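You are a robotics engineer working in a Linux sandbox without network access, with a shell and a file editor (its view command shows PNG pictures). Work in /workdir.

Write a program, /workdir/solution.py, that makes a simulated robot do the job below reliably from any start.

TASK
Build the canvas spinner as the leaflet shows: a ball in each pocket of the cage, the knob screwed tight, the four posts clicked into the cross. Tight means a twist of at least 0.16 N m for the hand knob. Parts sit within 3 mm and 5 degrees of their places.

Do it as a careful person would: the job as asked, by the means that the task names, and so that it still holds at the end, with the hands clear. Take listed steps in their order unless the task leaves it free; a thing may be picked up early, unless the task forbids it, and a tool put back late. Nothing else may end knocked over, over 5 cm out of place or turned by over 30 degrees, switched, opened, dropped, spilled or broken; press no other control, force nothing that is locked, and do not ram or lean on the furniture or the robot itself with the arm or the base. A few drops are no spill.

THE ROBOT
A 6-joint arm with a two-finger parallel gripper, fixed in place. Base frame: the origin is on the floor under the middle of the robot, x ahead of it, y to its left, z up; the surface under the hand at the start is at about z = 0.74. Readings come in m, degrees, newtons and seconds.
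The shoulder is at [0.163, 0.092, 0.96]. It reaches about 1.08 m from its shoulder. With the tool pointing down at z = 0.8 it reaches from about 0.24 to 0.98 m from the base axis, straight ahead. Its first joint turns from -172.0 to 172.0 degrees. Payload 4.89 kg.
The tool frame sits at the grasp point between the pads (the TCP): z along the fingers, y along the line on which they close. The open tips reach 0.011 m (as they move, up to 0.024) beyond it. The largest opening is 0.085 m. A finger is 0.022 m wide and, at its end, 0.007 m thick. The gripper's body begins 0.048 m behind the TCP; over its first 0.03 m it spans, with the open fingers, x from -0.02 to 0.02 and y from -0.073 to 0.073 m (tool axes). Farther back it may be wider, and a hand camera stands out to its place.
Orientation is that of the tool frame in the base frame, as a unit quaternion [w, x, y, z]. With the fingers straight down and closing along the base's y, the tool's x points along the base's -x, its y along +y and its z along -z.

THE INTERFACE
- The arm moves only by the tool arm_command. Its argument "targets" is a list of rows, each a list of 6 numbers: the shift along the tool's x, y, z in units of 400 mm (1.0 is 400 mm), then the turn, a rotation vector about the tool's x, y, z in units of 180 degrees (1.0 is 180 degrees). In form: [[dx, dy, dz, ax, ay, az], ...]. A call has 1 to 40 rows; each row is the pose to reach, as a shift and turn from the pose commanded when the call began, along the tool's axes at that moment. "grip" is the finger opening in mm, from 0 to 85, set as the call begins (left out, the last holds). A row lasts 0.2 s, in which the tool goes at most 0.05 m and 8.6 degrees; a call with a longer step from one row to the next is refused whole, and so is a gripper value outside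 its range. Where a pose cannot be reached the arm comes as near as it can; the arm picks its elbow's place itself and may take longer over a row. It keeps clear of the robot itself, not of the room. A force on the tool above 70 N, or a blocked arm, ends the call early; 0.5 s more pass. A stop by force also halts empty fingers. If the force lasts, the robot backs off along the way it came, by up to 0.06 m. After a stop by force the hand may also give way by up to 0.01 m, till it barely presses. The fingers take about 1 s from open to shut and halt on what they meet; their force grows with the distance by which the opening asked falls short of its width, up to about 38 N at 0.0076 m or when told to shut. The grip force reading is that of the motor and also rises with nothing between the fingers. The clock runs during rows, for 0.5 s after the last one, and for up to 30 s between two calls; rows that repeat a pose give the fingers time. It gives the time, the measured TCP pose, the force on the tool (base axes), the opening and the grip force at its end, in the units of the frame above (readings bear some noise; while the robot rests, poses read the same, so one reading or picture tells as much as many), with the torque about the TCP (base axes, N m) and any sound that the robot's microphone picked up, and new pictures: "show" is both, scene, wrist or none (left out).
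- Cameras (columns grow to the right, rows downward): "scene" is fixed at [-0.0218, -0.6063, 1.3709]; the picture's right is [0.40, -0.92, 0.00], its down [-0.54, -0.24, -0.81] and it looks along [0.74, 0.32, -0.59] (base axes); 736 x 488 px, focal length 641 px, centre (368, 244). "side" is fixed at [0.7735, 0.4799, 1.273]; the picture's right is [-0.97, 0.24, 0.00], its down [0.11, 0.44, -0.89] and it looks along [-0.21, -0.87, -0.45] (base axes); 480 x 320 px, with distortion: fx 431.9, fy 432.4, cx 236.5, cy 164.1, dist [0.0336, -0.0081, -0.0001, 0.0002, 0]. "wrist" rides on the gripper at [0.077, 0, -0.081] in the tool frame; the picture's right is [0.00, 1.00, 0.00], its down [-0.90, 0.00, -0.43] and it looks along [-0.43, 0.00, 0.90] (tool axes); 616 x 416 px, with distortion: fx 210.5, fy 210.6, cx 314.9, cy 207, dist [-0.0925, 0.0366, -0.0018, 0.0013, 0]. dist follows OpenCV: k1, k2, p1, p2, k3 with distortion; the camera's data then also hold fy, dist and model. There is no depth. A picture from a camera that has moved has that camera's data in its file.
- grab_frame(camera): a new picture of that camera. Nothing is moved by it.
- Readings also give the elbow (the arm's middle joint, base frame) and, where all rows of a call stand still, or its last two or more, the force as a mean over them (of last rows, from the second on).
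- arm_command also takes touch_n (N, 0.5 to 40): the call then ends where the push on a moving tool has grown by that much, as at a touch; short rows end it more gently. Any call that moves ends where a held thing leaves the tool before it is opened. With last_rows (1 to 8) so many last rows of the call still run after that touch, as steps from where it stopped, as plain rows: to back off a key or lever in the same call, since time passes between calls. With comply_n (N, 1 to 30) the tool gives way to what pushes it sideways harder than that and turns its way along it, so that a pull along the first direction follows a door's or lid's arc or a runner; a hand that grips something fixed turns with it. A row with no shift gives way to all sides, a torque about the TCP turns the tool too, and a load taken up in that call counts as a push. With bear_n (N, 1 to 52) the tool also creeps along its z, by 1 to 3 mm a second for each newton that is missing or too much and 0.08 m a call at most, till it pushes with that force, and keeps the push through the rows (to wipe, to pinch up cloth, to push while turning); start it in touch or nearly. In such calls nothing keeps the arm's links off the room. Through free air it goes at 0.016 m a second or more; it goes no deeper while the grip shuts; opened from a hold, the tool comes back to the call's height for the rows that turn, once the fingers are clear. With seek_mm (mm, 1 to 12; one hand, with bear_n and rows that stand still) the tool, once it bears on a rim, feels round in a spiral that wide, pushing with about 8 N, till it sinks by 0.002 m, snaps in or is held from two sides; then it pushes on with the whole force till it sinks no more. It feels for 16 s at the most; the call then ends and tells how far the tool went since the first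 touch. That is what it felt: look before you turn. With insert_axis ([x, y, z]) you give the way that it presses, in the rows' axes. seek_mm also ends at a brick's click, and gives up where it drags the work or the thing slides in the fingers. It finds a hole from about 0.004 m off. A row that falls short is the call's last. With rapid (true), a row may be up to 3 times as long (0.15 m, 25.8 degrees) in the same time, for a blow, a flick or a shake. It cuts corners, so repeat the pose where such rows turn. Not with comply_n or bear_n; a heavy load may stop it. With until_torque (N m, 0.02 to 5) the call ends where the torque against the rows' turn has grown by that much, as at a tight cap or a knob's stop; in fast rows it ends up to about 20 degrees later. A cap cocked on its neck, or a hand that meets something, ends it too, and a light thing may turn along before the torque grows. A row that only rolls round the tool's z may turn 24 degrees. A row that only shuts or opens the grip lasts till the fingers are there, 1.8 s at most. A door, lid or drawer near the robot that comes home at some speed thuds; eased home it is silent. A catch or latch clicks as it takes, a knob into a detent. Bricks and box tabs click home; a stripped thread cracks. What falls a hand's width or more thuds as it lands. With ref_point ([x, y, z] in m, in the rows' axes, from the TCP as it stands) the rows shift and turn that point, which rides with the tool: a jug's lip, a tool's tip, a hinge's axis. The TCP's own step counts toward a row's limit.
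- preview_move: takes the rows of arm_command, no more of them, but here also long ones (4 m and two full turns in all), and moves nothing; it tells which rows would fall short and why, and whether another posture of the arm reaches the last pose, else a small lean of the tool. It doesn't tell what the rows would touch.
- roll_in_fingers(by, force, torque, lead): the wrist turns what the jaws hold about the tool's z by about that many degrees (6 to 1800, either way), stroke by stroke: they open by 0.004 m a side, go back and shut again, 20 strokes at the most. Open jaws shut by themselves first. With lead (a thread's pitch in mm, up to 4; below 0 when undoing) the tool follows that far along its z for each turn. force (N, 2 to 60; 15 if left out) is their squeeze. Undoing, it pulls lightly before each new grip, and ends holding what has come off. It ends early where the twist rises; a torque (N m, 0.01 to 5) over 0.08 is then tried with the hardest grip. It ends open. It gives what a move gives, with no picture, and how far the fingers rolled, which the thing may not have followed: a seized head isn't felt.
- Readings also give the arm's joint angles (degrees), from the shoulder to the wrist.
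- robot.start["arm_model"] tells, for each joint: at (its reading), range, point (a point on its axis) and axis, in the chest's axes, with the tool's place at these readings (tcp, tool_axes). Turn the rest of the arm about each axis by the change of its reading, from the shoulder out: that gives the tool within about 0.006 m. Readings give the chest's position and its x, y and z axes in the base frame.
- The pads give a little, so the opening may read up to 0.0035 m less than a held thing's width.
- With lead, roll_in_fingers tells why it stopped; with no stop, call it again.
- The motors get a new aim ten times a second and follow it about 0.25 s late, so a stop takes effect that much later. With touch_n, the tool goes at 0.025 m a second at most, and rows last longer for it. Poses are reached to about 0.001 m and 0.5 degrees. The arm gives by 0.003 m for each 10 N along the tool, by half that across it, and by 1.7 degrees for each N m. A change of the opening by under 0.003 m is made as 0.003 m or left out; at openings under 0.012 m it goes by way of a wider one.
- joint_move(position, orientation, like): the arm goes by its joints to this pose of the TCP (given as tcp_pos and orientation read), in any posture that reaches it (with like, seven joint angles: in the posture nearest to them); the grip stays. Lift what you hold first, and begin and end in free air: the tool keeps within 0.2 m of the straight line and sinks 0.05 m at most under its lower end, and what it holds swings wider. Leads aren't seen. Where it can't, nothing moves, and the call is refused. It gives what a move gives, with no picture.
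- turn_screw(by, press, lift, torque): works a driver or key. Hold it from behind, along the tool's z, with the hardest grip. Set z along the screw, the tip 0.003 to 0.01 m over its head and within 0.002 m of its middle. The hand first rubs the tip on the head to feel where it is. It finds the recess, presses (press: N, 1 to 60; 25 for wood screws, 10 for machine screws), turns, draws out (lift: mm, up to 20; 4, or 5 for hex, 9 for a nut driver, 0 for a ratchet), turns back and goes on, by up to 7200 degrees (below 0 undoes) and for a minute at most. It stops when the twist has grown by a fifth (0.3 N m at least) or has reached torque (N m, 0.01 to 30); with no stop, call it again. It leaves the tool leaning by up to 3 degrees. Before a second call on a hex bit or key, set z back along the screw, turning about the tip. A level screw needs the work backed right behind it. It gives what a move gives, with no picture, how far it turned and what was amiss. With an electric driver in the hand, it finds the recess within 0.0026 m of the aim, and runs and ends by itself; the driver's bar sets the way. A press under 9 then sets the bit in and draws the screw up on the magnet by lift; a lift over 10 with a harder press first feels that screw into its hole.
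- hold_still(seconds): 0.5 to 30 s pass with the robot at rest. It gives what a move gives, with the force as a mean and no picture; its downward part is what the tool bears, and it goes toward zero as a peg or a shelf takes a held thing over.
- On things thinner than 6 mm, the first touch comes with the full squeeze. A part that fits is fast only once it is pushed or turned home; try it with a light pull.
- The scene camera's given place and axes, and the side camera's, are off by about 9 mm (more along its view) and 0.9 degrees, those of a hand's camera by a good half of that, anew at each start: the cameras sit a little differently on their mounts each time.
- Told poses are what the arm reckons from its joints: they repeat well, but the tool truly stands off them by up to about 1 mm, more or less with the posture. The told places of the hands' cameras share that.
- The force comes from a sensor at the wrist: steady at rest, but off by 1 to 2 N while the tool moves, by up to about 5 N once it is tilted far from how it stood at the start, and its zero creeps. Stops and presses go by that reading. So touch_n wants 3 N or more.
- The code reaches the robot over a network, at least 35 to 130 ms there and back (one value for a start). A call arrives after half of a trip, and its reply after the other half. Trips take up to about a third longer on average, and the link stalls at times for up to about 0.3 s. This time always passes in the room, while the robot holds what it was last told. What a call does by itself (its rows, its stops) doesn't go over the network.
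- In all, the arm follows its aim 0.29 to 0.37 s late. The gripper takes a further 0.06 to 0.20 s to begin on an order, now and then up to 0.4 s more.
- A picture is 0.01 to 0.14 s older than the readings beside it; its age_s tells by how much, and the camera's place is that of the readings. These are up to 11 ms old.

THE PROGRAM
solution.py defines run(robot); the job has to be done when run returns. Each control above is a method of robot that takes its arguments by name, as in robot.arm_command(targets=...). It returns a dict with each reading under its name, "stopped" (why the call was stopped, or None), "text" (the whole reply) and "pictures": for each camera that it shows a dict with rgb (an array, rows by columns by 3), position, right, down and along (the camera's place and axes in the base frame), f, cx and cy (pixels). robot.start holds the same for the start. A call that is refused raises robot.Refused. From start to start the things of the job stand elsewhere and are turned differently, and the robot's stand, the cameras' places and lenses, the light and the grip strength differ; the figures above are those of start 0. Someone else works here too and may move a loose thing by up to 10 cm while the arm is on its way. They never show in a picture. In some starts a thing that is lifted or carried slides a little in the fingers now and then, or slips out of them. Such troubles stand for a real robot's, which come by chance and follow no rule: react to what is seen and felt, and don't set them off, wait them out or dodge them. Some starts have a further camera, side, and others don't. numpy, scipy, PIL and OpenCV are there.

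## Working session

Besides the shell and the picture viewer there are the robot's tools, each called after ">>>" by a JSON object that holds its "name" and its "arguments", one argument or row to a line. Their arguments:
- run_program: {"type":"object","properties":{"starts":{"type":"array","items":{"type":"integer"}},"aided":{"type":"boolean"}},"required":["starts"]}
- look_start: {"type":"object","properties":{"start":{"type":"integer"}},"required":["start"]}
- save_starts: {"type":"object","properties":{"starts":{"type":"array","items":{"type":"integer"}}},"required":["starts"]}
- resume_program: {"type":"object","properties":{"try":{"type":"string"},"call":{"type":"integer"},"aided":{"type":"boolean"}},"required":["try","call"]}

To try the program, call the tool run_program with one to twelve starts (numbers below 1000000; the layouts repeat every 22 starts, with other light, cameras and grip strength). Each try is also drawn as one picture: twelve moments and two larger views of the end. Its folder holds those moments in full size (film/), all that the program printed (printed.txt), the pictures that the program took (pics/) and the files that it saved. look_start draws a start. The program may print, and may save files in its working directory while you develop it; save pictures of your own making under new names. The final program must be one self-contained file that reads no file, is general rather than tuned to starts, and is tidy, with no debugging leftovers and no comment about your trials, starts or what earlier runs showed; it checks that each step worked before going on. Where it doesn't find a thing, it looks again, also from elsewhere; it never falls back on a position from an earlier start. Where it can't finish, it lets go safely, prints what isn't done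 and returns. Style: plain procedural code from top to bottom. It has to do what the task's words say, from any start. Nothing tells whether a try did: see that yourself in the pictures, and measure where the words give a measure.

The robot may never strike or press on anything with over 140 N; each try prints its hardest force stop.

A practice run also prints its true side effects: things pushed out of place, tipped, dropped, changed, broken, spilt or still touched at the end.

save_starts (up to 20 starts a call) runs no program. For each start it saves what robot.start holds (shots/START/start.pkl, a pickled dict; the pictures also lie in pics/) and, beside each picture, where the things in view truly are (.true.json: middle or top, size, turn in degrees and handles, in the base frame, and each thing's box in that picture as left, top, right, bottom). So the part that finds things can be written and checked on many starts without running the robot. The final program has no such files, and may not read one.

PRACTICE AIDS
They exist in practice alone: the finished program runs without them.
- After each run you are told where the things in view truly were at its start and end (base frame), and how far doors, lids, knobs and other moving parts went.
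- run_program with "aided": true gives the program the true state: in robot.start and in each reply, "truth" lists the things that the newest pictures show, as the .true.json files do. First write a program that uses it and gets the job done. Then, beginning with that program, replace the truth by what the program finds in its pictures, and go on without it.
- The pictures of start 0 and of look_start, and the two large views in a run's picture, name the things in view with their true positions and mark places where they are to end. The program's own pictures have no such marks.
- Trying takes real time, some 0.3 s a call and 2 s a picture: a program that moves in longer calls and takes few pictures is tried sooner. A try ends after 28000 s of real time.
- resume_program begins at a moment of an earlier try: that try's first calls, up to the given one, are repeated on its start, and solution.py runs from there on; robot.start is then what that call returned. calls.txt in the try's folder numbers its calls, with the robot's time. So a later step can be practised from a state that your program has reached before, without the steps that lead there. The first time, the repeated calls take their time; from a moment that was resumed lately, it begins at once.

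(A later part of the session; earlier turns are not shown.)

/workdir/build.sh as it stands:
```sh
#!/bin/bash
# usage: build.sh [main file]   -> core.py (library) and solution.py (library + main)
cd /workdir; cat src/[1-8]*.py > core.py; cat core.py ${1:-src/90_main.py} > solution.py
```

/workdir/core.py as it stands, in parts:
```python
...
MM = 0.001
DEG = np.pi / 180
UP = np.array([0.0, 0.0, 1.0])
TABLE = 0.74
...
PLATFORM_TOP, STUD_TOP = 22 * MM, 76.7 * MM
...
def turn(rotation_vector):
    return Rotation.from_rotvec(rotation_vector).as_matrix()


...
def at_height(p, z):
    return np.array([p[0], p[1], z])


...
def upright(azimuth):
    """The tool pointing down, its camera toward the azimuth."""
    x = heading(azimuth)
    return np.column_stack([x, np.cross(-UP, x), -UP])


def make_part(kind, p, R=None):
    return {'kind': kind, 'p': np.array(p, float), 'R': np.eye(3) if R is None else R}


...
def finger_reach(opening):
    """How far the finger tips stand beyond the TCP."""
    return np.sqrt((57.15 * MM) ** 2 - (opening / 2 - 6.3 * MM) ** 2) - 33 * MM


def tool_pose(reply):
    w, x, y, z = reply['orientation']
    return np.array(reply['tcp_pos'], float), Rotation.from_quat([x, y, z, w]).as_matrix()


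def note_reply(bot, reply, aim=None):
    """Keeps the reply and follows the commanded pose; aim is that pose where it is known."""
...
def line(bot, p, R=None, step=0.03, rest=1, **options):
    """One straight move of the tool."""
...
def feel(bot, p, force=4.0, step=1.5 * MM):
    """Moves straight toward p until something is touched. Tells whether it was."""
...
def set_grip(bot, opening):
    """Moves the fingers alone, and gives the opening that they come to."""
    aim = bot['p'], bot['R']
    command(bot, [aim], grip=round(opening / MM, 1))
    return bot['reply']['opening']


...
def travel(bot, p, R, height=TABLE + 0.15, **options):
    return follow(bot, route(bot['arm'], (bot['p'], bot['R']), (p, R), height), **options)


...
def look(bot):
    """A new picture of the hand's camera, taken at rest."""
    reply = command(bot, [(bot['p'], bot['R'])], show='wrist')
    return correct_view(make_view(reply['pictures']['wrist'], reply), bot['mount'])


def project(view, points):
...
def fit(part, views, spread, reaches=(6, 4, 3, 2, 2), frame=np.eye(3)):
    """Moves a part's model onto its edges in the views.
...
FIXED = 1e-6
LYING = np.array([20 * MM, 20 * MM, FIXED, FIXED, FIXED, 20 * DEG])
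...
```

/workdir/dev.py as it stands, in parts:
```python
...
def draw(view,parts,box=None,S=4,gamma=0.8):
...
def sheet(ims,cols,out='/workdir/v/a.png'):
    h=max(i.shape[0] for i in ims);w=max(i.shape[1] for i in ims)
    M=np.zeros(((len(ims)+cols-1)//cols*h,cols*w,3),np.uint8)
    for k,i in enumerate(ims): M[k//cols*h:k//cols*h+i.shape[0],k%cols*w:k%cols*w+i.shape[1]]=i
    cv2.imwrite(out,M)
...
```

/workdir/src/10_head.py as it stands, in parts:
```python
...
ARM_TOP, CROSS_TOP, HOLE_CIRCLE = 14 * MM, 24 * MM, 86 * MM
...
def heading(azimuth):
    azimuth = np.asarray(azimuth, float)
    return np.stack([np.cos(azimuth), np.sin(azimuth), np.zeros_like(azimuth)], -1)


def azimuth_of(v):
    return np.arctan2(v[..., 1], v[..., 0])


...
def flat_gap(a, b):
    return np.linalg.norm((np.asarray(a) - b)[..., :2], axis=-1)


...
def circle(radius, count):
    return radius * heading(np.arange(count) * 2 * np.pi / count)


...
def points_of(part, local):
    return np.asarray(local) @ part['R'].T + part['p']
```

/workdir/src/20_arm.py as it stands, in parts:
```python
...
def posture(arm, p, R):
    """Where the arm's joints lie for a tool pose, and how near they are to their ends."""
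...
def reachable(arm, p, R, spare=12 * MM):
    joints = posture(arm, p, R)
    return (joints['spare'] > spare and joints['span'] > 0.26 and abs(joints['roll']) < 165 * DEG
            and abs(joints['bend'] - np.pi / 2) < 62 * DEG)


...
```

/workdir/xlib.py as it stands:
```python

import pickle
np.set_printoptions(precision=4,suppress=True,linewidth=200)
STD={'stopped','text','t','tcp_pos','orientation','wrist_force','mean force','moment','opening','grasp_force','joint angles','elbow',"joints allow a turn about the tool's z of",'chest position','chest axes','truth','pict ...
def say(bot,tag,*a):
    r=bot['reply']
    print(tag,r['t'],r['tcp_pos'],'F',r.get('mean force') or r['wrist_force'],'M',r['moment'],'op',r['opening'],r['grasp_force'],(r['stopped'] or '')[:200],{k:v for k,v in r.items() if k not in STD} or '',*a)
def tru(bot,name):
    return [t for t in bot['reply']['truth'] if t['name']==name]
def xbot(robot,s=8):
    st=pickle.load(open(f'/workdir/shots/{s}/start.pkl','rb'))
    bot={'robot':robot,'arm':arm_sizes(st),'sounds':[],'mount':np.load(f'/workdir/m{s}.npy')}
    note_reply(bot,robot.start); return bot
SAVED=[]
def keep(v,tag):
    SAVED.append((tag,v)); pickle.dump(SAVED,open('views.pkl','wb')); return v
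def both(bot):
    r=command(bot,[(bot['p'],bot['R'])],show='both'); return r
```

>>> {"name": "run_program", "arguments": {
  "starts": [8],
  "aided": true
}}

```text
start 8: the program ran to its end; ended at 144 s after 77 calls; force stops 0; side effects: none; picture: runs/005_start8/film.png
truly, at the start (base frame, m): spinner foot middle [0.461, 0.403, 0.778], turned 5.0 degrees; ball cage middle [0.291, 0.576, 0.748], turned 0.0 degrees; spinner cross middle [0.29, 0.372, 0.752], turned 45.0 degrees; steel ball middle [0.495, 0.551, 0.749], turned -110.0 degrees; steel ball middle [0.535, 0.529, 0.749], turned -177.0 degrees; steel ball middle [0.605, 0.512, 0.749], turned 95.0 degrees; steel ball middle [0.614, 0.305, 0.749], turned -70.0 degrees; steel ball middle [0.667, 0.353, 0.762], turned 103.0 degrees; hand knob middle [0.698, 0.636, 0.747], turned -26.0 degrees; canvas post middle [0.673, 0.277, 0.749], turned 47.0 degrees; canvas post middle [0.549, 0.621, 0.749], turned 144.0 degrees; canvas post middle [0.423, 0.62, 0.749], turned 176.0 degrees; canvas post middle [0.479, 0.622, 0.749], turned -14.0 degrees; parts board middle [0.678, 0.459, 0.746], turned 0.0 degrees
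truly, at the end (base frame, m): spinner foot middle [0.461, 0.403, 0.778], turned 5.0 degrees; ball cage middle [0.462, 0.403, 0.77], turned 0.0 degrees; spinner cross middle [0.461, 0.402, 0.793], turned 44.0 degrees; steel ball middle [0.501, 0.417, 0.771], turned -138.0 degrees; steel ball middle [0.424, 0.416, 0.771], turned 77.0 degrees; steel ball middle [0.438, 0.37, 0.771], turned -17.0 degrees; steel ball middle [0.484, 0.37, 0.771], turned 3.0 degrees; hand knob middle [0.698, 0.636, 0.747], turned -26.0 degrees; canvas post middle [0.673, 0.277, 0.749], turned 47.0 degrees; canvas post middle [0.549, 0.621, 0.749], turned 144.0 degrees; canvas post middle [0.423, 0.62, 0.749], turned 176.0 degrees; canvas post middle [0.479, 0.622, 0.749], turned -14.0 degrees; parts board middle [0.678, 0.459, 0.746], turned 0.0 degrees; spinner leaflet middle [0.48, 0.786, 0.873], turned 0.0 degrees; yellow t-shirt middle [0.862, 0.367, 0.762], its own corners (two of the hem, then the upper outer ends) [[0.811, 0.344, 0.743], [0.866, 0.373, 0.742], [0.894, 0.305, 0.741], [0.818, 0.482, 0.741]], the middle of its top edge [0.907, 0.402, 0.742], 22% lying open; blue cloth middle [0.839, 0.567, 0.757], its own corners [[0.829, 0.593, 0.741], [0.937, 0.634, 0.763], [0.796, 0.587, 0.767], [0.73, 0.513, 0.742]], 31% lying open
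1] op 0.0187 38.5 stopped in row 13: the force on the tool changed by as much as was asked; the commanded pose now lies on the row's line, as far along as the tool got {'stopped in row 13': "the force on the tool changed by as much as was asked; the commanded pose now lies on the row's line, as far along as the tool got"}
open 101.5 [0.4378, 0.3715, 0.7921] F [0.9, 0.41, -0.16] M [-0.07, 0.12, 0.0] op 0.0281 0.1  
[0.4617 0.4033 0.762 ] 17.13491954880191 0.5625 [[0.439, 0.37, 0.771]] [0.4376 0.3712 0.7619]
down 109.3 [0.6666, 0.3535, 0.7802] F [1.3, 0.0, 0.2] M [0.0, 0.18, 0.0] op 0.0319 0.1  
grip 110.8 [0.6667, 0.3535, 0.7812] F [0.79, 0.54, -0.18] M [-0.09, 0.12, 0.0] op 0.0187 38.6  
set 119.3 [0.4847, 0.3704, 0.792] F [0.2, 1.1, 0.3] M [-0.13, -0.01, 0.01] op 0.0187 38.7 stopped in row 13: the force on the tool changed by as much as was asked; the commanded pose now lies on the row's line, as far along as the tool got {'stopped in row 13': "the force on the tool changed by as much as was asked; the commanded pose now lies on the row's line, as far along as the tool got"}
open 120.5 [0.4847, 0.3704, 0.792] F [-0.09, 0.93, -0.13] M [-0.12, -0.05, 0.01] op 0.0283 0.0  
[0.4617 0.4034 0.762 ] 17.068492133313264 0.5227272727272727 [[0.485, 0.371, 0.771]] [0.4847 0.3706 0.7617]
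[0.29   0.3724 0.74  ] 0.9182389937106918
down 130.6 [0.29, 0.3724, 0.779] F [0.7, 1.3, -0.5] M [-0.17, 0.09, 0.01] op 0.0456 0.0  
grip 131.9 [0.2899, 0.3725, 0.779] F [0.52, 0.76, -0.19] M [-0.39, -0.03, -0.04] op 0.0319 38.6  
over 135.6 [0.4606, 0.4034, 0.8603] F [0.67, 1.14, -3.33] M [-0.16, 0.12, 0.0] op 0.0319 38.7  
held [0.4607 0.4033 0.8213] [0.4604 0.4038 0.8207] [ 0.0029 -0.0008  1.    ] 0.8360655737704918 122
lower 139.6 [0.4623, 0.4032, 0.8435] F [-0.5, 0.7, -3.7] M [-0.1, 0.03, 0.0] op 0.0319 38.5 stopped in row 11: the force on the tool changed by as much as was asked; the commanded pose now lies on the row's line, as far along as the tool got {'stopped in row 11': "the force on the tool changed by as much as was asked; the commanded pose now lies on the row's line, as far along as the tool got"}
open 140.7 [0.4624, 0.4032, 0.8437] F [0.04, 0.88, -1.18] M [-0.11, 0.01, 0.0] op 0.0456 0.1  
[{'name': 'spinner cross', 'centre': [0.461, 0.402, 0.793], 'size': [0.2, 0.2, 0.024], 'yaw': 44.0, 'tilt': 0, 'foot_top_z': [0.781, 0.805]}] [{'name': 'spinner foot', 'centre': [0.461, 0.403, 0.778], 'size': [0.15, 0.15, 0.077], 'yaw': 5.0, 'tilt': 0, 'foot_top_z': [0.74, 0.817]}]
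```

```bash
cd /workdir; d=$(ls -d runs/* | tail -1); echo $d; cut -c1-230 $d/printed.txt | head -24; tail -1 $d/calls.txt
```

```text
runs/005_start8
{'shoulder': array([0.06, 0.  , 0.96]), 'offset': np.float64(0.13398828), 'upper': np.float64(0.42501760647240966), 'fore': np.float64(0.3920765946589179), 'wrist': np.float64(0.09996954745931921), 'hand': np.float64(0.24198000508
[1.1405 0.157  1.3769]
[13.8, 31.6, 0.0, 52.5, 83.9, 90.1, -57.4] -57.424742214596094
[0.4611 0.4033 0.74  ] 0.9305555555555556
[0.2905 0.5762 0.74  ] 0.8842105263157894
down 14.0 [0.2907, 0.5765, 0.772] F [0.7, 0.9, -1.0] M [-0.13, 0.1, 0.0] op 0.0456 0.1  
grip 15.6 [0.2907, 0.5765, 0.772] F [0.48, 0.82, -0.92] M [-0.07, 0.06, 0.0] op 0.0259 38.6  
over 19.4 [0.4613, 0.4031, 0.8519] F [0.34, 0.25, -0.99] M [-0.05, 0.02, 0.01] op 0.0259 38.8  
held [0.4609 0.403  0.8199] [0.461  0.403  0.8197] [ 0.0026 -0.0064  1.    ] 0.8714285714285714 70
foot again [0.4613 0.4032 0.74  ] 0.5461538461538461 130
lower 27.5 [0.4621, 0.4032, 0.7942] F [1.2, 0.3, 0.1] M [-0.08, 0.13, 0.0] op 0.0259 38.3 stopped in row 32: the force on the tool changed by as much as was asked; the commanded pose now lies on the row's line, as far along as the
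open 28.8 [0.4621, 0.4032, 0.7942] F [1.05, 0.23, -0.33] M [0.02, 0.14, 0.01] op 0.0401 0.2  
[{'name': 'ball cage', 'centre': [0.462, 0.403, 0.77], 'size': [0.11, 0.11, 0.017], 'yaw': 0.0, 'tilt': 0, 'foot_top_z': [0.762, 0.779]}] [{'name': 'spinner foot', 'centre': [0.461, 0.403, 0.778], 'size': [0.15, 0.15, 0.077], 'yaw
[0.4613 0.4029 0.762 ] 0.8648648648648649
down 36.7 [0.4952, 0.551, 0.7676] F [0.7, 0.9, 0.0] M [-0.12, 0.1, 0.01] op 0.0319 0.2  
grip 38.1 [0.4952, 0.551, 0.7676] F [0.81, 0.77, 0.47] M [-0.1, 0.12, 0.01] op 0.0187 39.1  
set 44.8 [0.4989, 0.4148, 0.792] F [1.4, 0.3, -0.5] M [-0.04, 0.17, 0.0] op 0.0187 38.9 stopped in row 13: the force on the tool changed by as much as was asked; the commanded pose now lies on the row's line, as far along as the t
open 46.1 [0.4989, 0.4148, 0.792] F [1.3, 0.22, -0.55] M [-0.01, 0.21, 0.0] op 0.0276 0.0  
[0.4614 0.4032 0.762 ] 17.707568306321313 0.7307692307692307 [[0.499, 0.415, 0.771]] [0.4993 0.4152 0.762 ]
down 54.8 [0.5347, 0.5288, 0.7677] F [1.1, 0.2, -0.1] M [-0.02, 0.15, 0.01] op 0.0317 0.0  
grip 56.4 [0.5347, 0.5288, 0.7678] F [1.03, 0.11, 0.21] M [0.02, 0.17, 0.01] op 0.0187 38.8  
set 62.9 [0.4614, 0.4437, 0.7922] F [1.8, -0.1, 0.2] M [0.03, 0.25, 0.01] op 0.0187 39.1 stopped in row 13: the force on the tool changed by as much as was asked; the commanded pose now lies on the row's line, as far along as the 
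open 64.2 [0.4613, 0.4437, 0.7921] F [1.54, 0.06, 0.28] M [0.0, 0.17, 0.01] op 0.0281 0.0  
[0.4617 0.4031 0.762 ] 17.872832372959802 0.6412213740458015 [[0.462, 0.443, 0.771]] [0.4616 0.4432 0.7623]
77 143.9 s arm_command
```

```bash
cd /workdir; cat > t3.py <<'E'
from dev import *
S=pickle.load(open('runs/005_start8/views.pkl','rb')); print([t for t,_ in S])
v=S[0][1]; p,R=v['tool']; print((v['eye']-p)@R)
im=draw(v,[{'kind':'ball','p':p+R@[0,0,-0.06]}],300,3,0.45); c=project(v,p+R@[0,0,-0.06]).astype(int)
for x in np.arange(-0.08,0.11,0.02):
  for z in np.arange(-0.16,0.03,0.02):
    u=(project(v,p+R@[x,0,z])-c+150+.5)*3; cv2.circle(im,(int(u[0]),int(u[1])),4 if abs(x)+abs(z)<1e-6 else 2,(0,0,255),-1)
cv2.imwrite('v/b.png',im)
g=lambda t,k=0:[v for a,v in S if a==t][k]
sheet([draw(g(*a),[],(130,60,510,330),1.6) if 0 else cv2.resize(draw(g(*a),[],(130,40,510,320),1),None,fx=1.6,fy=1.6,interpolation=cv2.INTER_CUBIC) for a in (('cage held',),('cage on',),('ball',4),('ball held',3),('ball in',4),('cross held',))],3)
E
python3 t3.py
```

```text
['hand', 'foot', 'cage', 'cage held', 'cage on', 'ball', 'ball held', 'ball in', 'ball', 'ball held', 'ball in', 'ball', 'ball held', 'ball in', 'ball', 'ball held', 'ball in', 'ball', 'ball held', 'ball in', 'cross', 'cross held', 'cross on']
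[ 0.0002 -0.4441 -0.2584]
```

View /workdir/v/a.png

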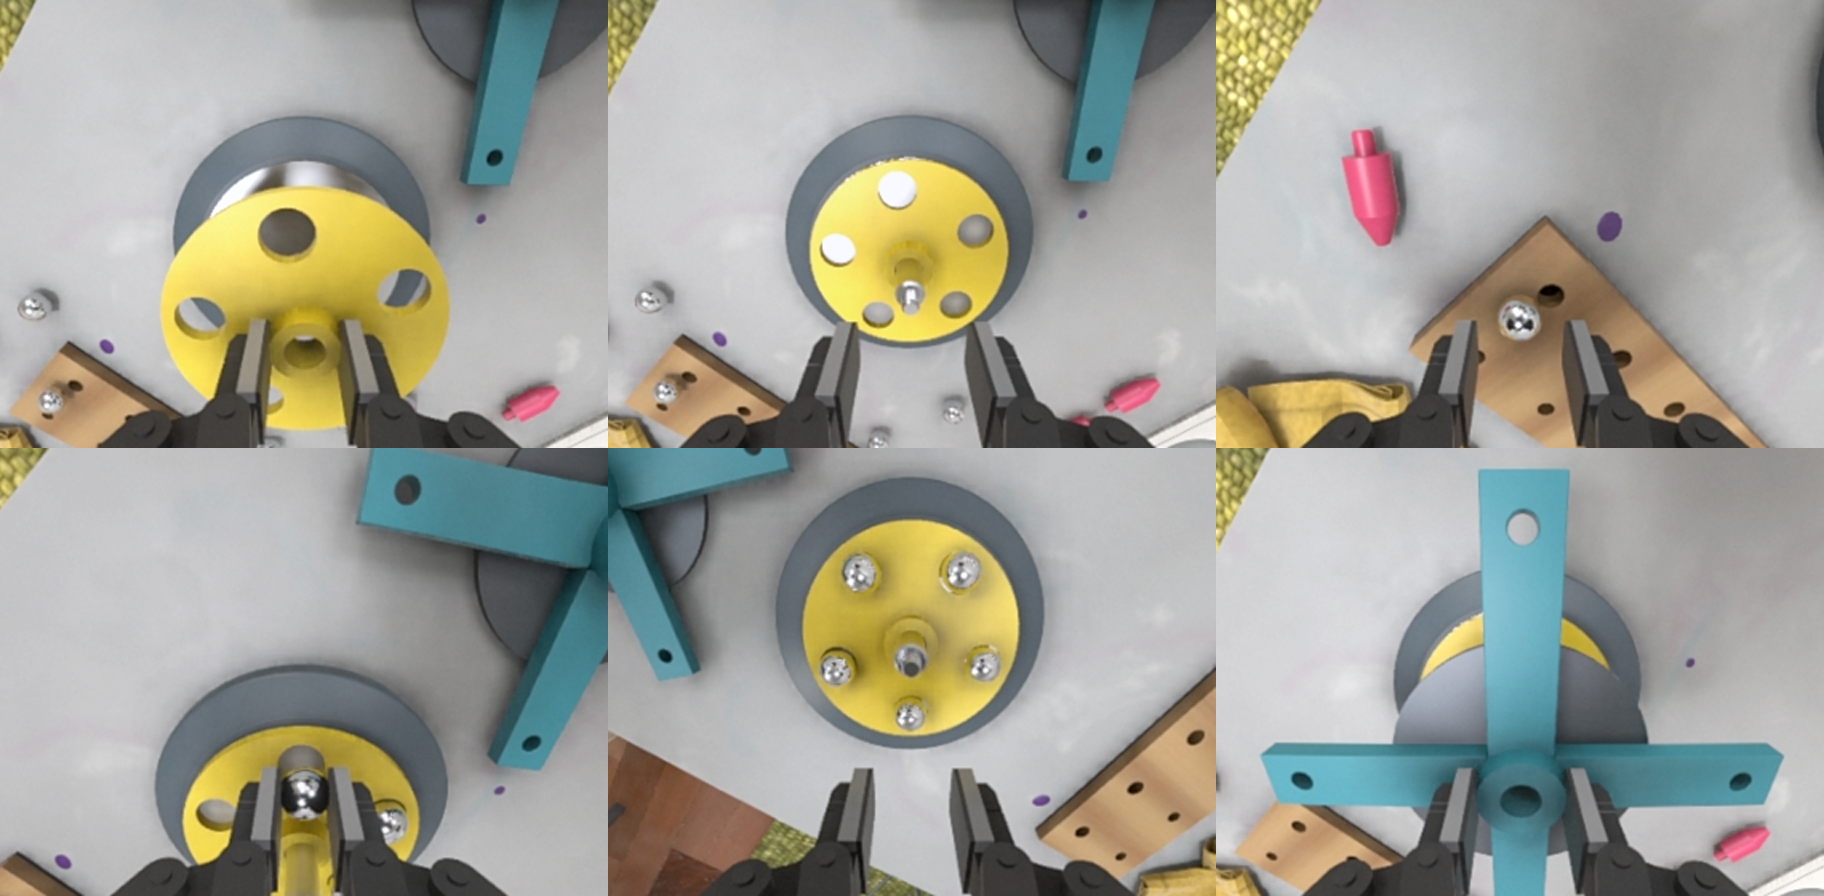

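View /workdir/v/b.png

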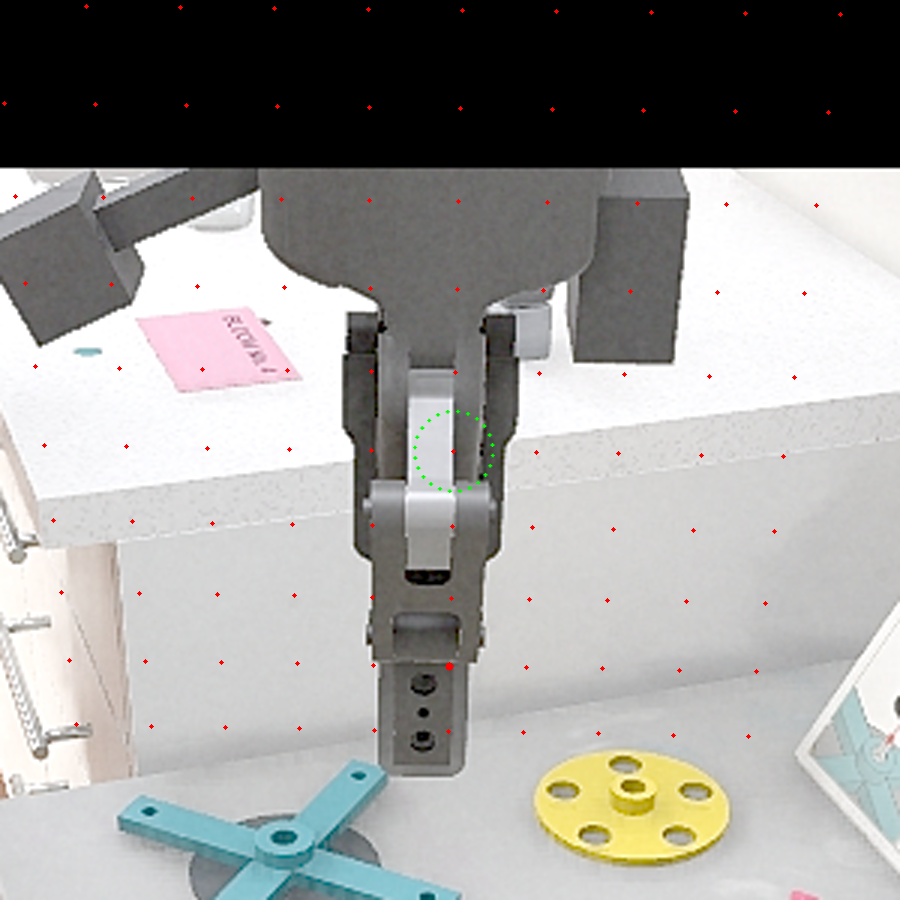

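```bash
cd /workdir
cat > x2.py <<'E'
def run(robot):
    bot=xbot(robot)
    az=np.radians(-135); R=upright(az)
    cross=make_part('cross',[.461,.403,.781],turn(UP*np.radians(44)))
    cross=fit(cross,[keep(look(bot),'cross')],LYING); print(cross['p'],cross['match'])
    foot=fit(make_part('foot',[.461,.403,.74]),[SAVED[-1][1]],LYING); print(foot['p'],foot['match'])
    knob=make_part('knob',[.698,.6366,.747])
    travel(bot,at_height(knob['p'],.80),R,grip=45); knob=fit(knob,[keep(look(bot),'knob')],LYING); print(knob['p'],knob['match'])
    feel(bot,at_height(knob['p'],TABLE+3*MM+finger_reach(.03)),step=.004); say(bot,'down')
    set_grip(bot,0); say(bot,'grip')
    p,Rt=tool_pose(bot['reply']); rel=Rt.T@(knob['p']-p),Rt.T@knob['R']
    travel(bot,at_height(foot['p'],TABLE+STUD_TOP+.005+.0265),R,height=.89); v=keep(look(bot),'knob held'); say(bot,'over')
    p,Rt=v['tool']; guess=make_part('knob',p+Rt@rel[0],Rt@rel[1])
    c=fit(guess,[v],np.array([3*MM,3*MM,.3*MM,.1*DEG,.1*DEG,FIXED])); print('held',guess['p'],c['p'],c['R'][:,2],c['match'],c['count'])
    line(bot,bot['p']+(foot['p']-c['p'])*[1,1,0]); say(bot,'aligned')
    feel(bot,bot['p']-UP*.02,step=.001); say(bot,'lower'); keep(look(bot),'knob on'); print(tru(bot,'hand knob'))
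    for k in range(4):
        note_reply(bot,robot.roll_in_fingers(by=720,force=15,torque=0.2,lead=1.0)); say(bot,'roll'); print(bot['reply']['text'][:300]); keep(look(bot),'rolled'); print(tru(bot,'hand knob'),tru(bot,'spinner foot')[0]['yaw'],tru(bot,'spinner cross')[0]['yaw'])
E
cat xlib.py x2.py > xx.py; ./build.sh xx.py
```

```text
(no output)
```

>>> {"name": "resume_program", "arguments": {
  "try": "005_start8",
  "call": 77,
  "aided": true
}}

```text
start 8: the program ran to its end; ended at 341 s after 18 calls; force stops 0; side effects: none; picture: runs/006_start8/film.png
truly, at the start (base frame, m): spinner foot middle [0.461, 0.403, 0.778], turned 5.0 degrees; ball cage middle [0.291, 0.576, 0.748], turned 0.0 degrees; spinner cross middle [0.29, 0.372, 0.752], turned 45.0 degrees; steel ball middle [0.495, 0.551, 0.749], turned -110.0 degrees; steel ball middle [0.535, 0.529, 0.749], turned -177.0 degrees; steel ball middle [0.605, 0.512, 0.749], turned 95.0 degrees; steel ball middle [0.614, 0.305, 0.749], turned -70.0 degrees; steel ball middle [0.667, 0.353, 0.762], turned 103.0 degrees; hand knob middle [0.698, 0.636, 0.747], turned -26.0 degrees; canvas post middle [0.673, 0.277, 0.749], turned 47.0 degrees; canvas post middle [0.549, 0.621, 0.749], turned 144.0 degrees; canvas post middle [0.423, 0.62, 0.749], turned 176.0 degrees; canvas post middle [0.479, 0.622, 0.749], turned -14.0 degrees; parts board middle [0.678, 0.459, 0.746], turned 0.0 degrees
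truly, at the end (base frame, m): spinner foot middle [0.461, 0.403, 0.778], turned 5.0 degrees; ball cage middle [0.461, 0.403, 0.77], turned 0.0 degrees; spinner cross middle [0.461, 0.402, 0.793], turned 43.0 degrees; steel ball middle [0.501, 0.416, 0.771], turned -138.0 degrees; steel ball middle [0.424, 0.416, 0.771], turned 77.0 degrees; steel ball middle [0.438, 0.37, 0.771], turned -17.0 degrees; steel ball middle [0.484, 0.37, 0.771], turned 2.0 degrees; hand knob middle [0.461, 0.403, 0.813], turned -13.0 degrees; canvas post middle [0.673, 0.277, 0.749], turned 47.0 degrees; canvas post middle [0.549, 0.621, 0.749], turned 144.0 degrees; canvas post middle [0.423, 0.62, 0.749], turned 176.0 degrees; canvas post middle [0.479, 0.622, 0.749], turned -14.0 degrees; parts board middle [0.678, 0.459, 0.746], turned 0.0 degrees; spinner leaflet middle [0.48, 0.786, 0.873], turned 0.0 degrees; yellow t-shirt middle [0.862, 0.367, 0.762], its own corners (two of the hem, then the upper outer ends) [[0.811, 0.344, 0.743], [0.866, 0.373, 0.742], [0.894, 0.305, 0.741], [0.818, 0.482, 0.741]], the middle of its top edge [0.907, 0.402, 0.742], 22% lying open; blue cloth middle [0.839, 0.567, 0.757], its own corners [[0.829, 0.593, 0.741], [0.937, 0.634, 0.763], [0.796, 0.587, 0.767], [0.73, 0.513, 0.742]], 31% lying open
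014], 'yaw': -24.0, 'tilt': 0, 'foot_top_z': [0.813, 0.828]}]
roll 214.4 [0.4614, 0.4025, 0.8382] F [0.91, 0.46, -0.67] M [-0.02, 0.09, 0.0] op 0.042 0.1  {'fingers rolled': 720.0, 'strokes': 6}
t: 214.4
tcp_pos: [0.4614, 0.4025, 0.8382]
orientation: [0.001, -0.383, 0.924, 0.007]
wrist_force: [0.6, 0.3, -1.2]
mean force: [0.91, 0.46, -0.67]
moment: [-0.02, 0.09, 0.0]
opening: 0.042
grasp_force: 0.1
joint angles: [31.1, 23.2, 0.0, 110.5, 133.9, 89.3, -14.0]
elbow: [0.2001, 0.0928, 1.3509]
ch
[{'name': 'hand knob', 'centre': [0.461, 0.403, 0.818], 'size': [0.03, 0.03, 0.014], 'yaw': -22.0, 'tilt': 0, 'foot_top_z': [0.811, 0.825]}] 5.0 44.0
roll 272.0 [0.4613, 0.4031, 0.8366] F [0.48, 0.27, -0.77] M [-0.02, 0.09, 0.01] op 0.042 0.1  {'fingers rolled': 720.0, 'strokes': 6}
t: 272.0
tcp_pos: [0.4613, 0.4031, 0.8366]
orientation: [0.001, -0.383, 0.924, 0.006]
wrist_force: [0.6, 0.2, -0.7]
mean force: [0.48, 0.27, -0.77]
moment: [-0.02, 0.09, 0.01]
opening: 0.042
grasp_force: 0.1
joint angles: [31.2, 23.4, 0.0, 110.6, 134.2, 89.3, -13.9]
elbow: [0.2009, 0.0929, 1.3499]
c
[{'name': 'hand knob', 'centre': [0.461, 0.403, 0.816], 'size': [0.03, 0.03, 0.014], 'yaw': -23.0, 'tilt': 0, 'foot_top_z': [0.808, 0.823]}] 5.0 43.0
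roll 326.5 [0.4608, 0.4022, 0.8345] F [0.58, -0.04, -0.55] M [0.05, 0.11, 0.01] op 0.0425 0.0 the twist at the wrist rose to the torque asked for {'fingers rolled': 654.0, 'strokes': 6}
t: 326.5
tcp_pos: [0.4608, 0.4022, 0.8345]
orientation: [-0.005, 0.552, 0.834, 0.007]
wrist_force: [0.8, -0.2, -0.5]
mean force: [0.58, -0.04, -0.55]
moment: [0.05, 0.11, 0.01]
opening: 0.0425
grasp_force: 0.0
joint angles: [31.1, 23.4, 0.0, 111.0, 135.0, 89.1, 98.1]
elbow: [0.2009, 0.0929, 1.3499]

[{'name': 'hand knob', 'centre': [0.461, 0.403, 0.813], 'size': [0.03, 0.03, 0.014], 'yaw': -14.0, 'tilt': 0, 'foot_top_z': [0.806, 0.82]}] 5.0 43.0
roll 340.5 [0.4607, 0.4026, 0.8347] F [0.5, 0.79, -0.66] M [-0.07, 0.11, 0.01] op 0.0439 0.0 the twist at the wrist rose to the torque asked for {'fingers rolled': 0.0, 'strokes': 2}
t: 340.5
tcp_pos: [0.4607, 0.4026, 0.8347]
orientation: [-0.005, 0.578, 0.816, 0.008]
wrist_force: [0.8, 0.7, -0.8]
mean force: [0.5, 0.79, -0.66]
moment: [-0.07, 0.11, 0.01]
opening: 0.0439
grasp_force: 0.0
joint angles: [31.1, 23.4, 0.0, 111.0, 135.0, 89.1, 101.7]
elbow: [0.2009, 0.0929, 1.3499]
c
[{'name': 'hand knob', 'centre': [0.461, 0.403, 0.813], 'size': [0.03, 0.03, 0.014], 'yaw': -13.0, 'tilt': 0, 'foot_top_z': [0.806, 0.82]}] 5.0 43.0
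```

```bash
cd /workdir; d=$(ls -d runs/* | tail -1); echo $d; cut -c1-520 $d/printed.txt | grep -v '^[a-z_ ]*: \[' | head -30; tail -1 $d/calls.txt
```

```text
runs/006_start8
[0.4605 0.4026 0.781 ] 0.7771084337349398
[0.461  0.4034 0.74  ] 0.5
[0.6981 0.6365 0.747 ] 0.9240506329113924
down 151.6 [0.6976, 0.6367, 0.7664] F [0.3, 0.7, -0.3] M [-0.08, 0.05, 0.02] op 0.0456 0.0  
grip 153.1 [0.6977, 0.6367, 0.7667] F [0.34, 0.77, -0.13] M [-0.07, 0.1, 0.02] op 0.0283 38.8  
over 157.6 [0.4609, 0.4034, 0.8475] F [0.34, 0.17, 0.17] M [-0.04, 0.04, 0.0] op 0.0283 38.5  
held [0.4613 0.4032 0.8278] [0.4611 0.4042 0.8278] [-0. -0.  1.] 0.5957446808510638 47
aligned 158.7 [0.4614, 0.4024, 0.8474] F [0.1, 0.8, 0.0] M [-0.11, 0.03, 0.01] op 0.0283 38.8  
lower 161.2 [0.4609, 0.4026, 0.84] F [0.2, 0.6, -0.3] M [-0.02, -0.06, 0.0] op 0.0283 39.1 stopped in row 10: the force on the tool changed by as much as was asked; the commanded pose now lies on the row's line, as far along as the tool got {'stopped in row 10': "the force on the tool changed by as much as was asked; the commanded pose now lies on the row's line, as far along as the tool got"}
[{'name': 'hand knob', 'centre': [0.461, 0.403, 0.821], 'size': [0.03, 0.03, 0.014], 'yaw': -24.0, 'tilt': 0, 'foot_top_z': [0.813, 0.828]}]
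roll 214.4 [0.4614, 0.4025, 0.8382] F [0.91, 0.46, -0.67] M [-0.02, 0.09, 0.0] op 0.042 0.1  {'fingers rolled': 720.0, 'strokes': 6}
t: 214.4
opening: 0.042
grasp_force: 0.1
ch
[{'name': 'hand knob', 'centre': [0.461, 0.403, 0.818], 'size': [0.03, 0.03, 0.014], 'yaw': -22.0, 'tilt': 0, 'foot_top_z': [0.811, 0.825]}] 5.0 44.0
roll 272.0 [0.4613, 0.4031, 0.8366] F [0.48, 0.27, -0.77] M [-0.02, 0.09, 0.01] op 0.042 0.1  {'fingers rolled': 720.0, 'strokes': 6}
t: 272.0
opening: 0.042
grasp_force: 0.1
c
[{'name': 'hand knob', 'centre': [0.461, 0.403, 0.816], 'size': [0.03, 0.03, 0.014], 'yaw': -23.0, 'tilt': 0, 'foot_top_z': [0.808, 0.823]}] 5.0 43.0
roll 326.5 [0.4608, 0.4022, 0.8345] F [0.58, -0.04, -0.55] M [0.05, 0.11, 0.01] op 0.0425 0.0 the twist at the wrist rose to the torque asked for {'fingers rolled': 654.0, 'strokes': 6}
t: 326.5
opening: 0.0425
grasp_force: 0.0

[{'name': 'hand knob', 'centre': [0.461, 0.403, 0.813], 'size': [0.03, 0.03, 0.014], 'yaw': -14.0, 'tilt': 0, 'foot_top_z': [0.806, 0.82]}] 5.0 43.0
roll 340.5 [0.4607, 0.4026, 0.8347] F [0.5, 0.79, -0.66] M [-0.07, 0.11, 0.01] op 0.0439 0.0 the twist at the wrist rose to the torque asked for {'fingers rolled': 0.0, 'strokes': 2}
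t: 340.5
95 341.4 s arm_command
```

```bash
cd /workdir
cat > x3.py <<'E'
def lying(c,az):
    a=heading(az); return make_part('post',np.array(c)-a*0.0225,np.column_stack([UP,np.cross(a,UP),a]))
def run(robot):
    bot=xbot(robot); th=32*DEG
    line(bot,at_height(bot['p'],.88)); travel(bot,np.array([.461,.403,.88]),upright(np.radians(-135)),grip=30)
    cross=make_part('cross',[.461,.403,.781],turn(UP*np.radians(43)))
    cross=fit(cross,[keep(look(bot),'cross')],LYING); print(cross['p'],cross['match'])
    post=lying([.423,.62,.749],176*DEG)
    travel(bot,np.array([.423,.62,.80]),upright(176*DEG)); post=fit(post,[keep(look(bot),'post')],LYING); print(post['p'],post['R'][:,2],post['match'])
    a=post['R'][:,2]; x=np.cos(th)*a-np.sin(th)*UP; z=-np.cos(th)*UP-np.sin(th)*a; R=np.column_stack([x,np.cross(z,x),z])
    p=post['p']+a*.0295-UP*.0075-x*.011-z*finger_reach(.018)
    travel(bot,p+UP*.03,R,height=.82); keep(look(bot),'pre'); feel(bot,p,step=.003); say(bot,'down'); set_grip(bot,0); say(bot,'grip')
    p,Rt=tool_pose(bot['reply']); rel=Rt.T@(post['p']-p),Rt.T@post['R']
    keep(look(bot),'gripped')
    best=None
    for k in range(4):
        aa=azimuth_of(cross['R'][:,0])+k*np.pi/2; hole=cross['p']+heading(aa)*HOLE_CIRCLE+UP*ARM_TOP
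        for off in np.radians([0,30,-30,60,-60,90,-90]):
            u=heading(aa+off); Rp=np.column_stack([u,np.cross(UP,u),UP]); Ri=Rp@rel[1].T; pi=hole+UP*.006-Ri@rel[0]; J=posture(bot['arm'],pi,Ri)
            if reachable(bot['arm'],pi,Ri):
                print(k,round(off/DEG),'z1 %.3f span %.2f bend %.0f roll %.0f'%(J['joints'][1][2],J['span'],J['bend']/DEG,J['roll']/DEG))
                if k==3 and abs(off+60*DEG)<.01: best=(pi,Ri,hole)
    pi,Ri,hole=best
    print(travel(bot,pi+UP*.004,Ri,height=.92)); v=keep(look(bot),'over'); say(bot,'over',bot['reply']['joint angles'])
    c2=fit(cross,[v],LYING,(3,2,2)); print(c2['p'],c2['match'],c2['count']); h2=min(points_of(c2,circle(HOLE_CIRCLE,4)+UP*ARM_TOP),key=lambda h:flat_gap(h,hole)); print('hole',hole,h2)
    p,Rt=v['tool']; guess=make_part('post',p+Rt@rel[0],Rt@rel[1])
    c=fit(guess,[v],np.array([1*MM,1*MM,1*MM,.2*DEG,2*DEG,.2*DEG]),frame=Rt); print('held',guess['p'],c['p'],c['R'][:,2],c['match'],c['count'],tru(bot,'canvas post'))
    line(bot,bot['p']+(h2-c['p'])*[1,1,0]); say(bot,'aligned')
    feel(bot,bot['p']-UP*.022,step=.001,force=3); say(bot,'lower'); p,Rt=tool_pose(bot['reply']); print('peg end',p+Rt@rel[0]); keep(look(bot),'in'); both(bot)
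    for k in range(7):
        line(bot,bot['p']-UP*.0015,rest=2); say(bot,'push'); p,Rt=tool_pose(bot['reply']); print('peg end',p+Rt@rel[0])
        if abs(bot['reply']['mean force'][2])>25: break
    keep(look(bot),'pushed'); both(bot); print(tru(bot,'canvas post'),tru(bot,'spinner foot'),tru(bot,'spinner cross'))
E
cat xlib.py x3.py > xx.py; ./build.sh xx.py
```

```text
(no output)
```

>>> {"name": "resume_program", "arguments": {
  "try": "006_start8",
  "call": 95,
  "aided": true
}}

```text
start 8: the program ran to its end; ended at 386 s after 25 calls; force stops 0; side effects: spin post2 is still touched; picture: runs/007_start8/film.png
truly, at the start (base frame, m): spinner foot middle [0.461, 0.403, 0.778], turned 5.0 degrees; ball cage middle [0.291, 0.576, 0.748], turned 0.0 degrees; spinner cross middle [0.29, 0.372, 0.752], turned 45.0 degrees; steel ball middle [0.495, 0.551, 0.749], turned -110.0 degrees; steel ball middle [0.535, 0.529, 0.749], turned -177.0 degrees; steel ball middle [0.605, 0.512, 0.749], turned 95.0 degrees; steel ball middle [0.614, 0.305, 0.749], turned -70.0 degrees; steel ball middle [0.667, 0.353, 0.762], turned 103.0 degrees; hand knob middle [0.698, 0.636, 0.747], turned -26.0 degrees; canvas post middle [0.673, 0.277, 0.749], turned 47.0 degrees; canvas post middle [0.549, 0.621, 0.749], turned 144.0 degrees; canvas post middle [0.423, 0.62, 0.749], turned 176.0 degrees; canvas post middle [0.479, 0.622, 0.749], turned -14.0 degrees; parts board middle [0.678, 0.459, 0.746], turned 0.0 degrees
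truly, at the end (base frame, m): spinner foot middle [0.461, 0.403, 0.778], turned 5.0 degrees; ball cage middle [0.461, 0.403, 0.77], turned 0.0 degrees; spinner cross middle [0.461, 0.402, 0.793], turned 43.0 degrees; steel ball middle [0.5, 0.416, 0.771], turned -138.0 degrees; hand knob middle [0.461, 0.403, 0.813], turned -13.0 degrees; canvas post middle [0.673, 0.277, 0.749], turned 47.0 degrees; canvas post middle [0.549, 0.621, 0.749], turned 144.0 degrees; canvas post middle [0.52, 0.339, 0.807], turned -107.0 degrees; canvas post middle [0.479, 0.622, 0.749], turned -14.0 degrees; parts board middle [0.678, 0.459, 0.746], turned 0.0 degrees; yellow t-shirt middle [0.862, 0.367, 0.762], its own corners (two of the hem, then the upper outer ends) [[0.811, 0.344, 0.743], [0.866, 0.373, 0.742], [0.894, 0.305, 0.741], [0.818, 0.482, 0.741]], the middle of its top edge [0.907, 0.402, 0.742], 22% lying open; blue cloth middle [0.839, 0.567, 0.757], its own corners [[0.829, 0.593, 0.741], [0.937, 0.634, 0.763], [0.796, 0.587, 0.767], [0.73, 0.513, 0.742]], 31% lying open
18, 0.018, 0.045], 'yaw': -106.0, 'tilt': 0, 'foot_top_z': [0.804, 0.85]}, {'name': 'canvas post', 'centre': [0.479, 0.622, 0.749], 'size': [0.018, 0.018, 0.045], 'yaw': -14.0, 'tilt': 90, 'foot_top_z': [0.74, 0.758]}]
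aligned 367.7 [0.5146, 0.321, 0.8374] F [2.3, 2.6, 3.1] M [-0.58, 0.37, 0.25] op 0.018 38.2  
lower 372.9 [0.5144, 0.321, 0.8191] F [1.8, 2.0, 5.0] M [-0.39, 0.29, 0.19] op 0.018 38.9 stopped in row 23: the force on the tool changed by as much as was asked; the commanded pose now lies on the row's line, as far along as the tool got {'stopped in row 23': "the force on the tool changed by as much as was asked; the commanded pose now lies on the row's line, as far along as the tool got"}
peg end [0.5203 0.3392 0.7862]
push 376.2 [0.5143, 0.3209, 0.8185] F [1.84, 2.77, 6.87] M [-0.41, 0.31, 0.21] op 0.018 38.6  
peg end [0.5202 0.3391 0.7856]
push 377.5 [0.5143, 0.3207, 0.8182] F [1.82, 2.9, 10.82] M [-0.35, 0.28, 0.19] op 0.018 38.6  
peg end [0.5203 0.3391 0.7854]
push 378.8 [0.5143, 0.3206, 0.8181] F [1.61, 3.09, 13.77] M [-0.29, 0.31, 0.23] op 0.018 38.7  
peg end [0.5202 0.3391 0.7853]
push 380.2 [0.5145, 0.3205, 0.8177] F [1.45, 3.3, 16.5] M [-0.26, 0.29, 0.19] op 0.018 39.1  
peg end [0.5204 0.3391 0.785 ]
push 381.5 [0.5146, 0.3205, 0.8174] F [1.58, 3.09, 21.44] M [-0.13, 0.29, 0.26] op 0.018 38.8  
peg end [0.5207 0.3392 0.7848]
push 382.8 [0.5145, 0.3204, 0.8172] F [1.27, 3.52, 24.38] M [-0.1, 0.26, 0.24] op 0.018 38.5  
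peg end [0.5206 0.3392 0.7847]
push 384.1 [0.5145, 0.3205, 0.8165] F [1.6, 3.05, 27.89] M [-0.08, 0.45, 0.23] op 0.018 39.1  {'heard': 'snap'}
peg end [0.5204 0.3393 0.7839]
[{'name': 'canvas post', 'centre': [0.673, 0.277, 0.749], 'size': [0.018, 0.018, 0.045], 'yaw': 47.0, 'tilt': 90, 'foot_top_z': [0.74, 0.758]}, {'name': 'canvas post', 'centre': [0.549, 0.621, 0.749], 'size': [0.018, 0.018, 0.045], 'yaw': 144.0, 'tilt': 90, 'foot_top_z': [0.739, 0.759]}, {'name': 'canvas post', 'centre': [0.52, 0.339, 0.807], 'size': [0.018, 0.018, 0.045], 'yaw': -107.0, 'tilt': 2, 'foot_top_z': [0.784, 0.829]}, {'name': 'canvas post', 'centre': [0.479, 0.622, 0.749], 'size': [0.018, 0.018, 0.045], 'yaw': -14.0, 'tilt': 90, 'foot_top_z': [0.74, 0.758]}] [{'name': 'spinner foot', 'centre': [0.461, 0.403, 0.778], 'size': [0.15, 0.15, 0.077], 'yaw': 5.0, 'tilt': 0, 'foot_top_z': [0.74, 0.817]}] [{'name': 'spinner cross', 'centre': [0.461, 0.402, 0.793], 'size': [0.2, 0.2, 0.024], 'yaw': 43.0, 'tilt': 2, 'foot_top_z': [0.778, 0.809]}]
```

```bash
cd /workdir; d=$(ls -d runs/* | tail -1); echo $d; cut -c1-260 $d/printed.txt | head -36; tail -1 $d/calls.txt
```

```text
runs/007_start8
[0.4608 0.4024 0.781 ] 0.8313253012048193
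[0.4453 0.6193 0.749 ] [-0.9978  0.0657  0.    ] 0.7857142857142857
down 357.6 [0.4124, 0.6211, 0.768] F [1.3, 0.5, 0.4] M [-0.11, 0.25, -0.06] op 0.03 0.1  
grip 358.9 [0.4124, 0.6211, 0.768] F [1.3, 0.5, 0.42] M [-0.1, 0.25, -0.05] op 0.018 39.0  
0 30 z1 1.043 span 0.79 bend 115 roll -17
0 -30 z1 1.046 span 0.79 bend 78 roll 8
0 60 z1 1.030 span 0.71 bend 134 roll -37
0 -60 z1 1.041 span 0.72 bend 59 roll 22
0 90 z1 0.987 span 0.59 bend 147 roll -73
0 -90 z1 1.024 span 0.60 bend 42 roll 44
1 0 z1 1.007 span 0.55 bend 144 roll -58
1 30 z1 0.933 span 0.43 bend 146 roll -110
1 -30 z1 1.036 span 0.67 bend 128 roll -30
1 60 z1 0.886 span 0.35 bend 124 roll -155
1 -60 z1 1.045 span 0.73 bend 110 roll -13
1 -90 z1 1.047 span 0.74 bend 92 roll -1
2 60 z1 1.000 span 0.30 bend 35 roll 64
2 -60 z1 0.917 span 0.32 bend 143 roll -122
2 90 z1 1.033 span 0.44 bend 48 roll 34
2 -90 z1 0.994 span 0.43 bend 146 roll -68
3 0 z1 1.034 span 0.56 bend 49 roll 33
3 30 z1 1.044 span 0.66 bend 66 roll 16
3 -30 z1 1.000 span 0.42 bend 35 roll 63
3 60 z1 1.047 span 0.72 bend 84 roll 4
3 -60 z1 0.924 span 0.30 bend 35 roll 117
3 90 z1 1.046 span 0.73 bend 102 roll -8
3 -90 z1 0.883 span 0.27 bend 62 roll 160
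True
over 366.5 [0.5138, 0.3216, 0.8375] F [2.15, 2.83, 3.03] M [-0.56, 0.36, 0.25] op 0.018 38.8   [-1.3, 33.7, 0.0, 136.9, 193.2, 35.1, 117.1]
[0.4612 0.4015 0.781 ] 0.7168141592920354 113
hole [0.5197 0.3397 0.795 ] [0.5202 0.339  0.795 ]
held [0.5196 0.3397 0.8045] [0.519  0.3393 0.8043] [0.0009 0.0005 1.    ] 0.7333333333333333 45 [{'name': 'canvas post', 'centre': [0.673, 0.277, 0.749], 'size': [0.018, 0.018, 0.045], 'yaw': 47.0, 'tilt': 90, 'foot_top_z': [0.74, 0.758]}, {'name': 'canvas pos
aligned 367.7 [0.5146, 0.321, 0.8374] F [2.3, 2.6, 3.1] M [-0.58, 0.37, 0.25] op 0.018 38.2  
lower 372.9 [0.5144, 0.321, 0.8191] F [1.8, 2.0, 5.0] M [-0.39, 0.29, 0.19] op 0.018 38.9 stopped in row 23: the force on the tool changed by as much as was asked; the commanded pose now lies on the row's line, as far along as the tool got {'stopped in row 23'
peg end [0.5203 0.3392 0.7862]
push 376.2 [0.5143, 0.3209, 0.8185] F [1.84, 2.77, 6.87] M [-0.41, 0.31, 0.21] op 0.018 38.6  
120 386.0 s arm_command
```

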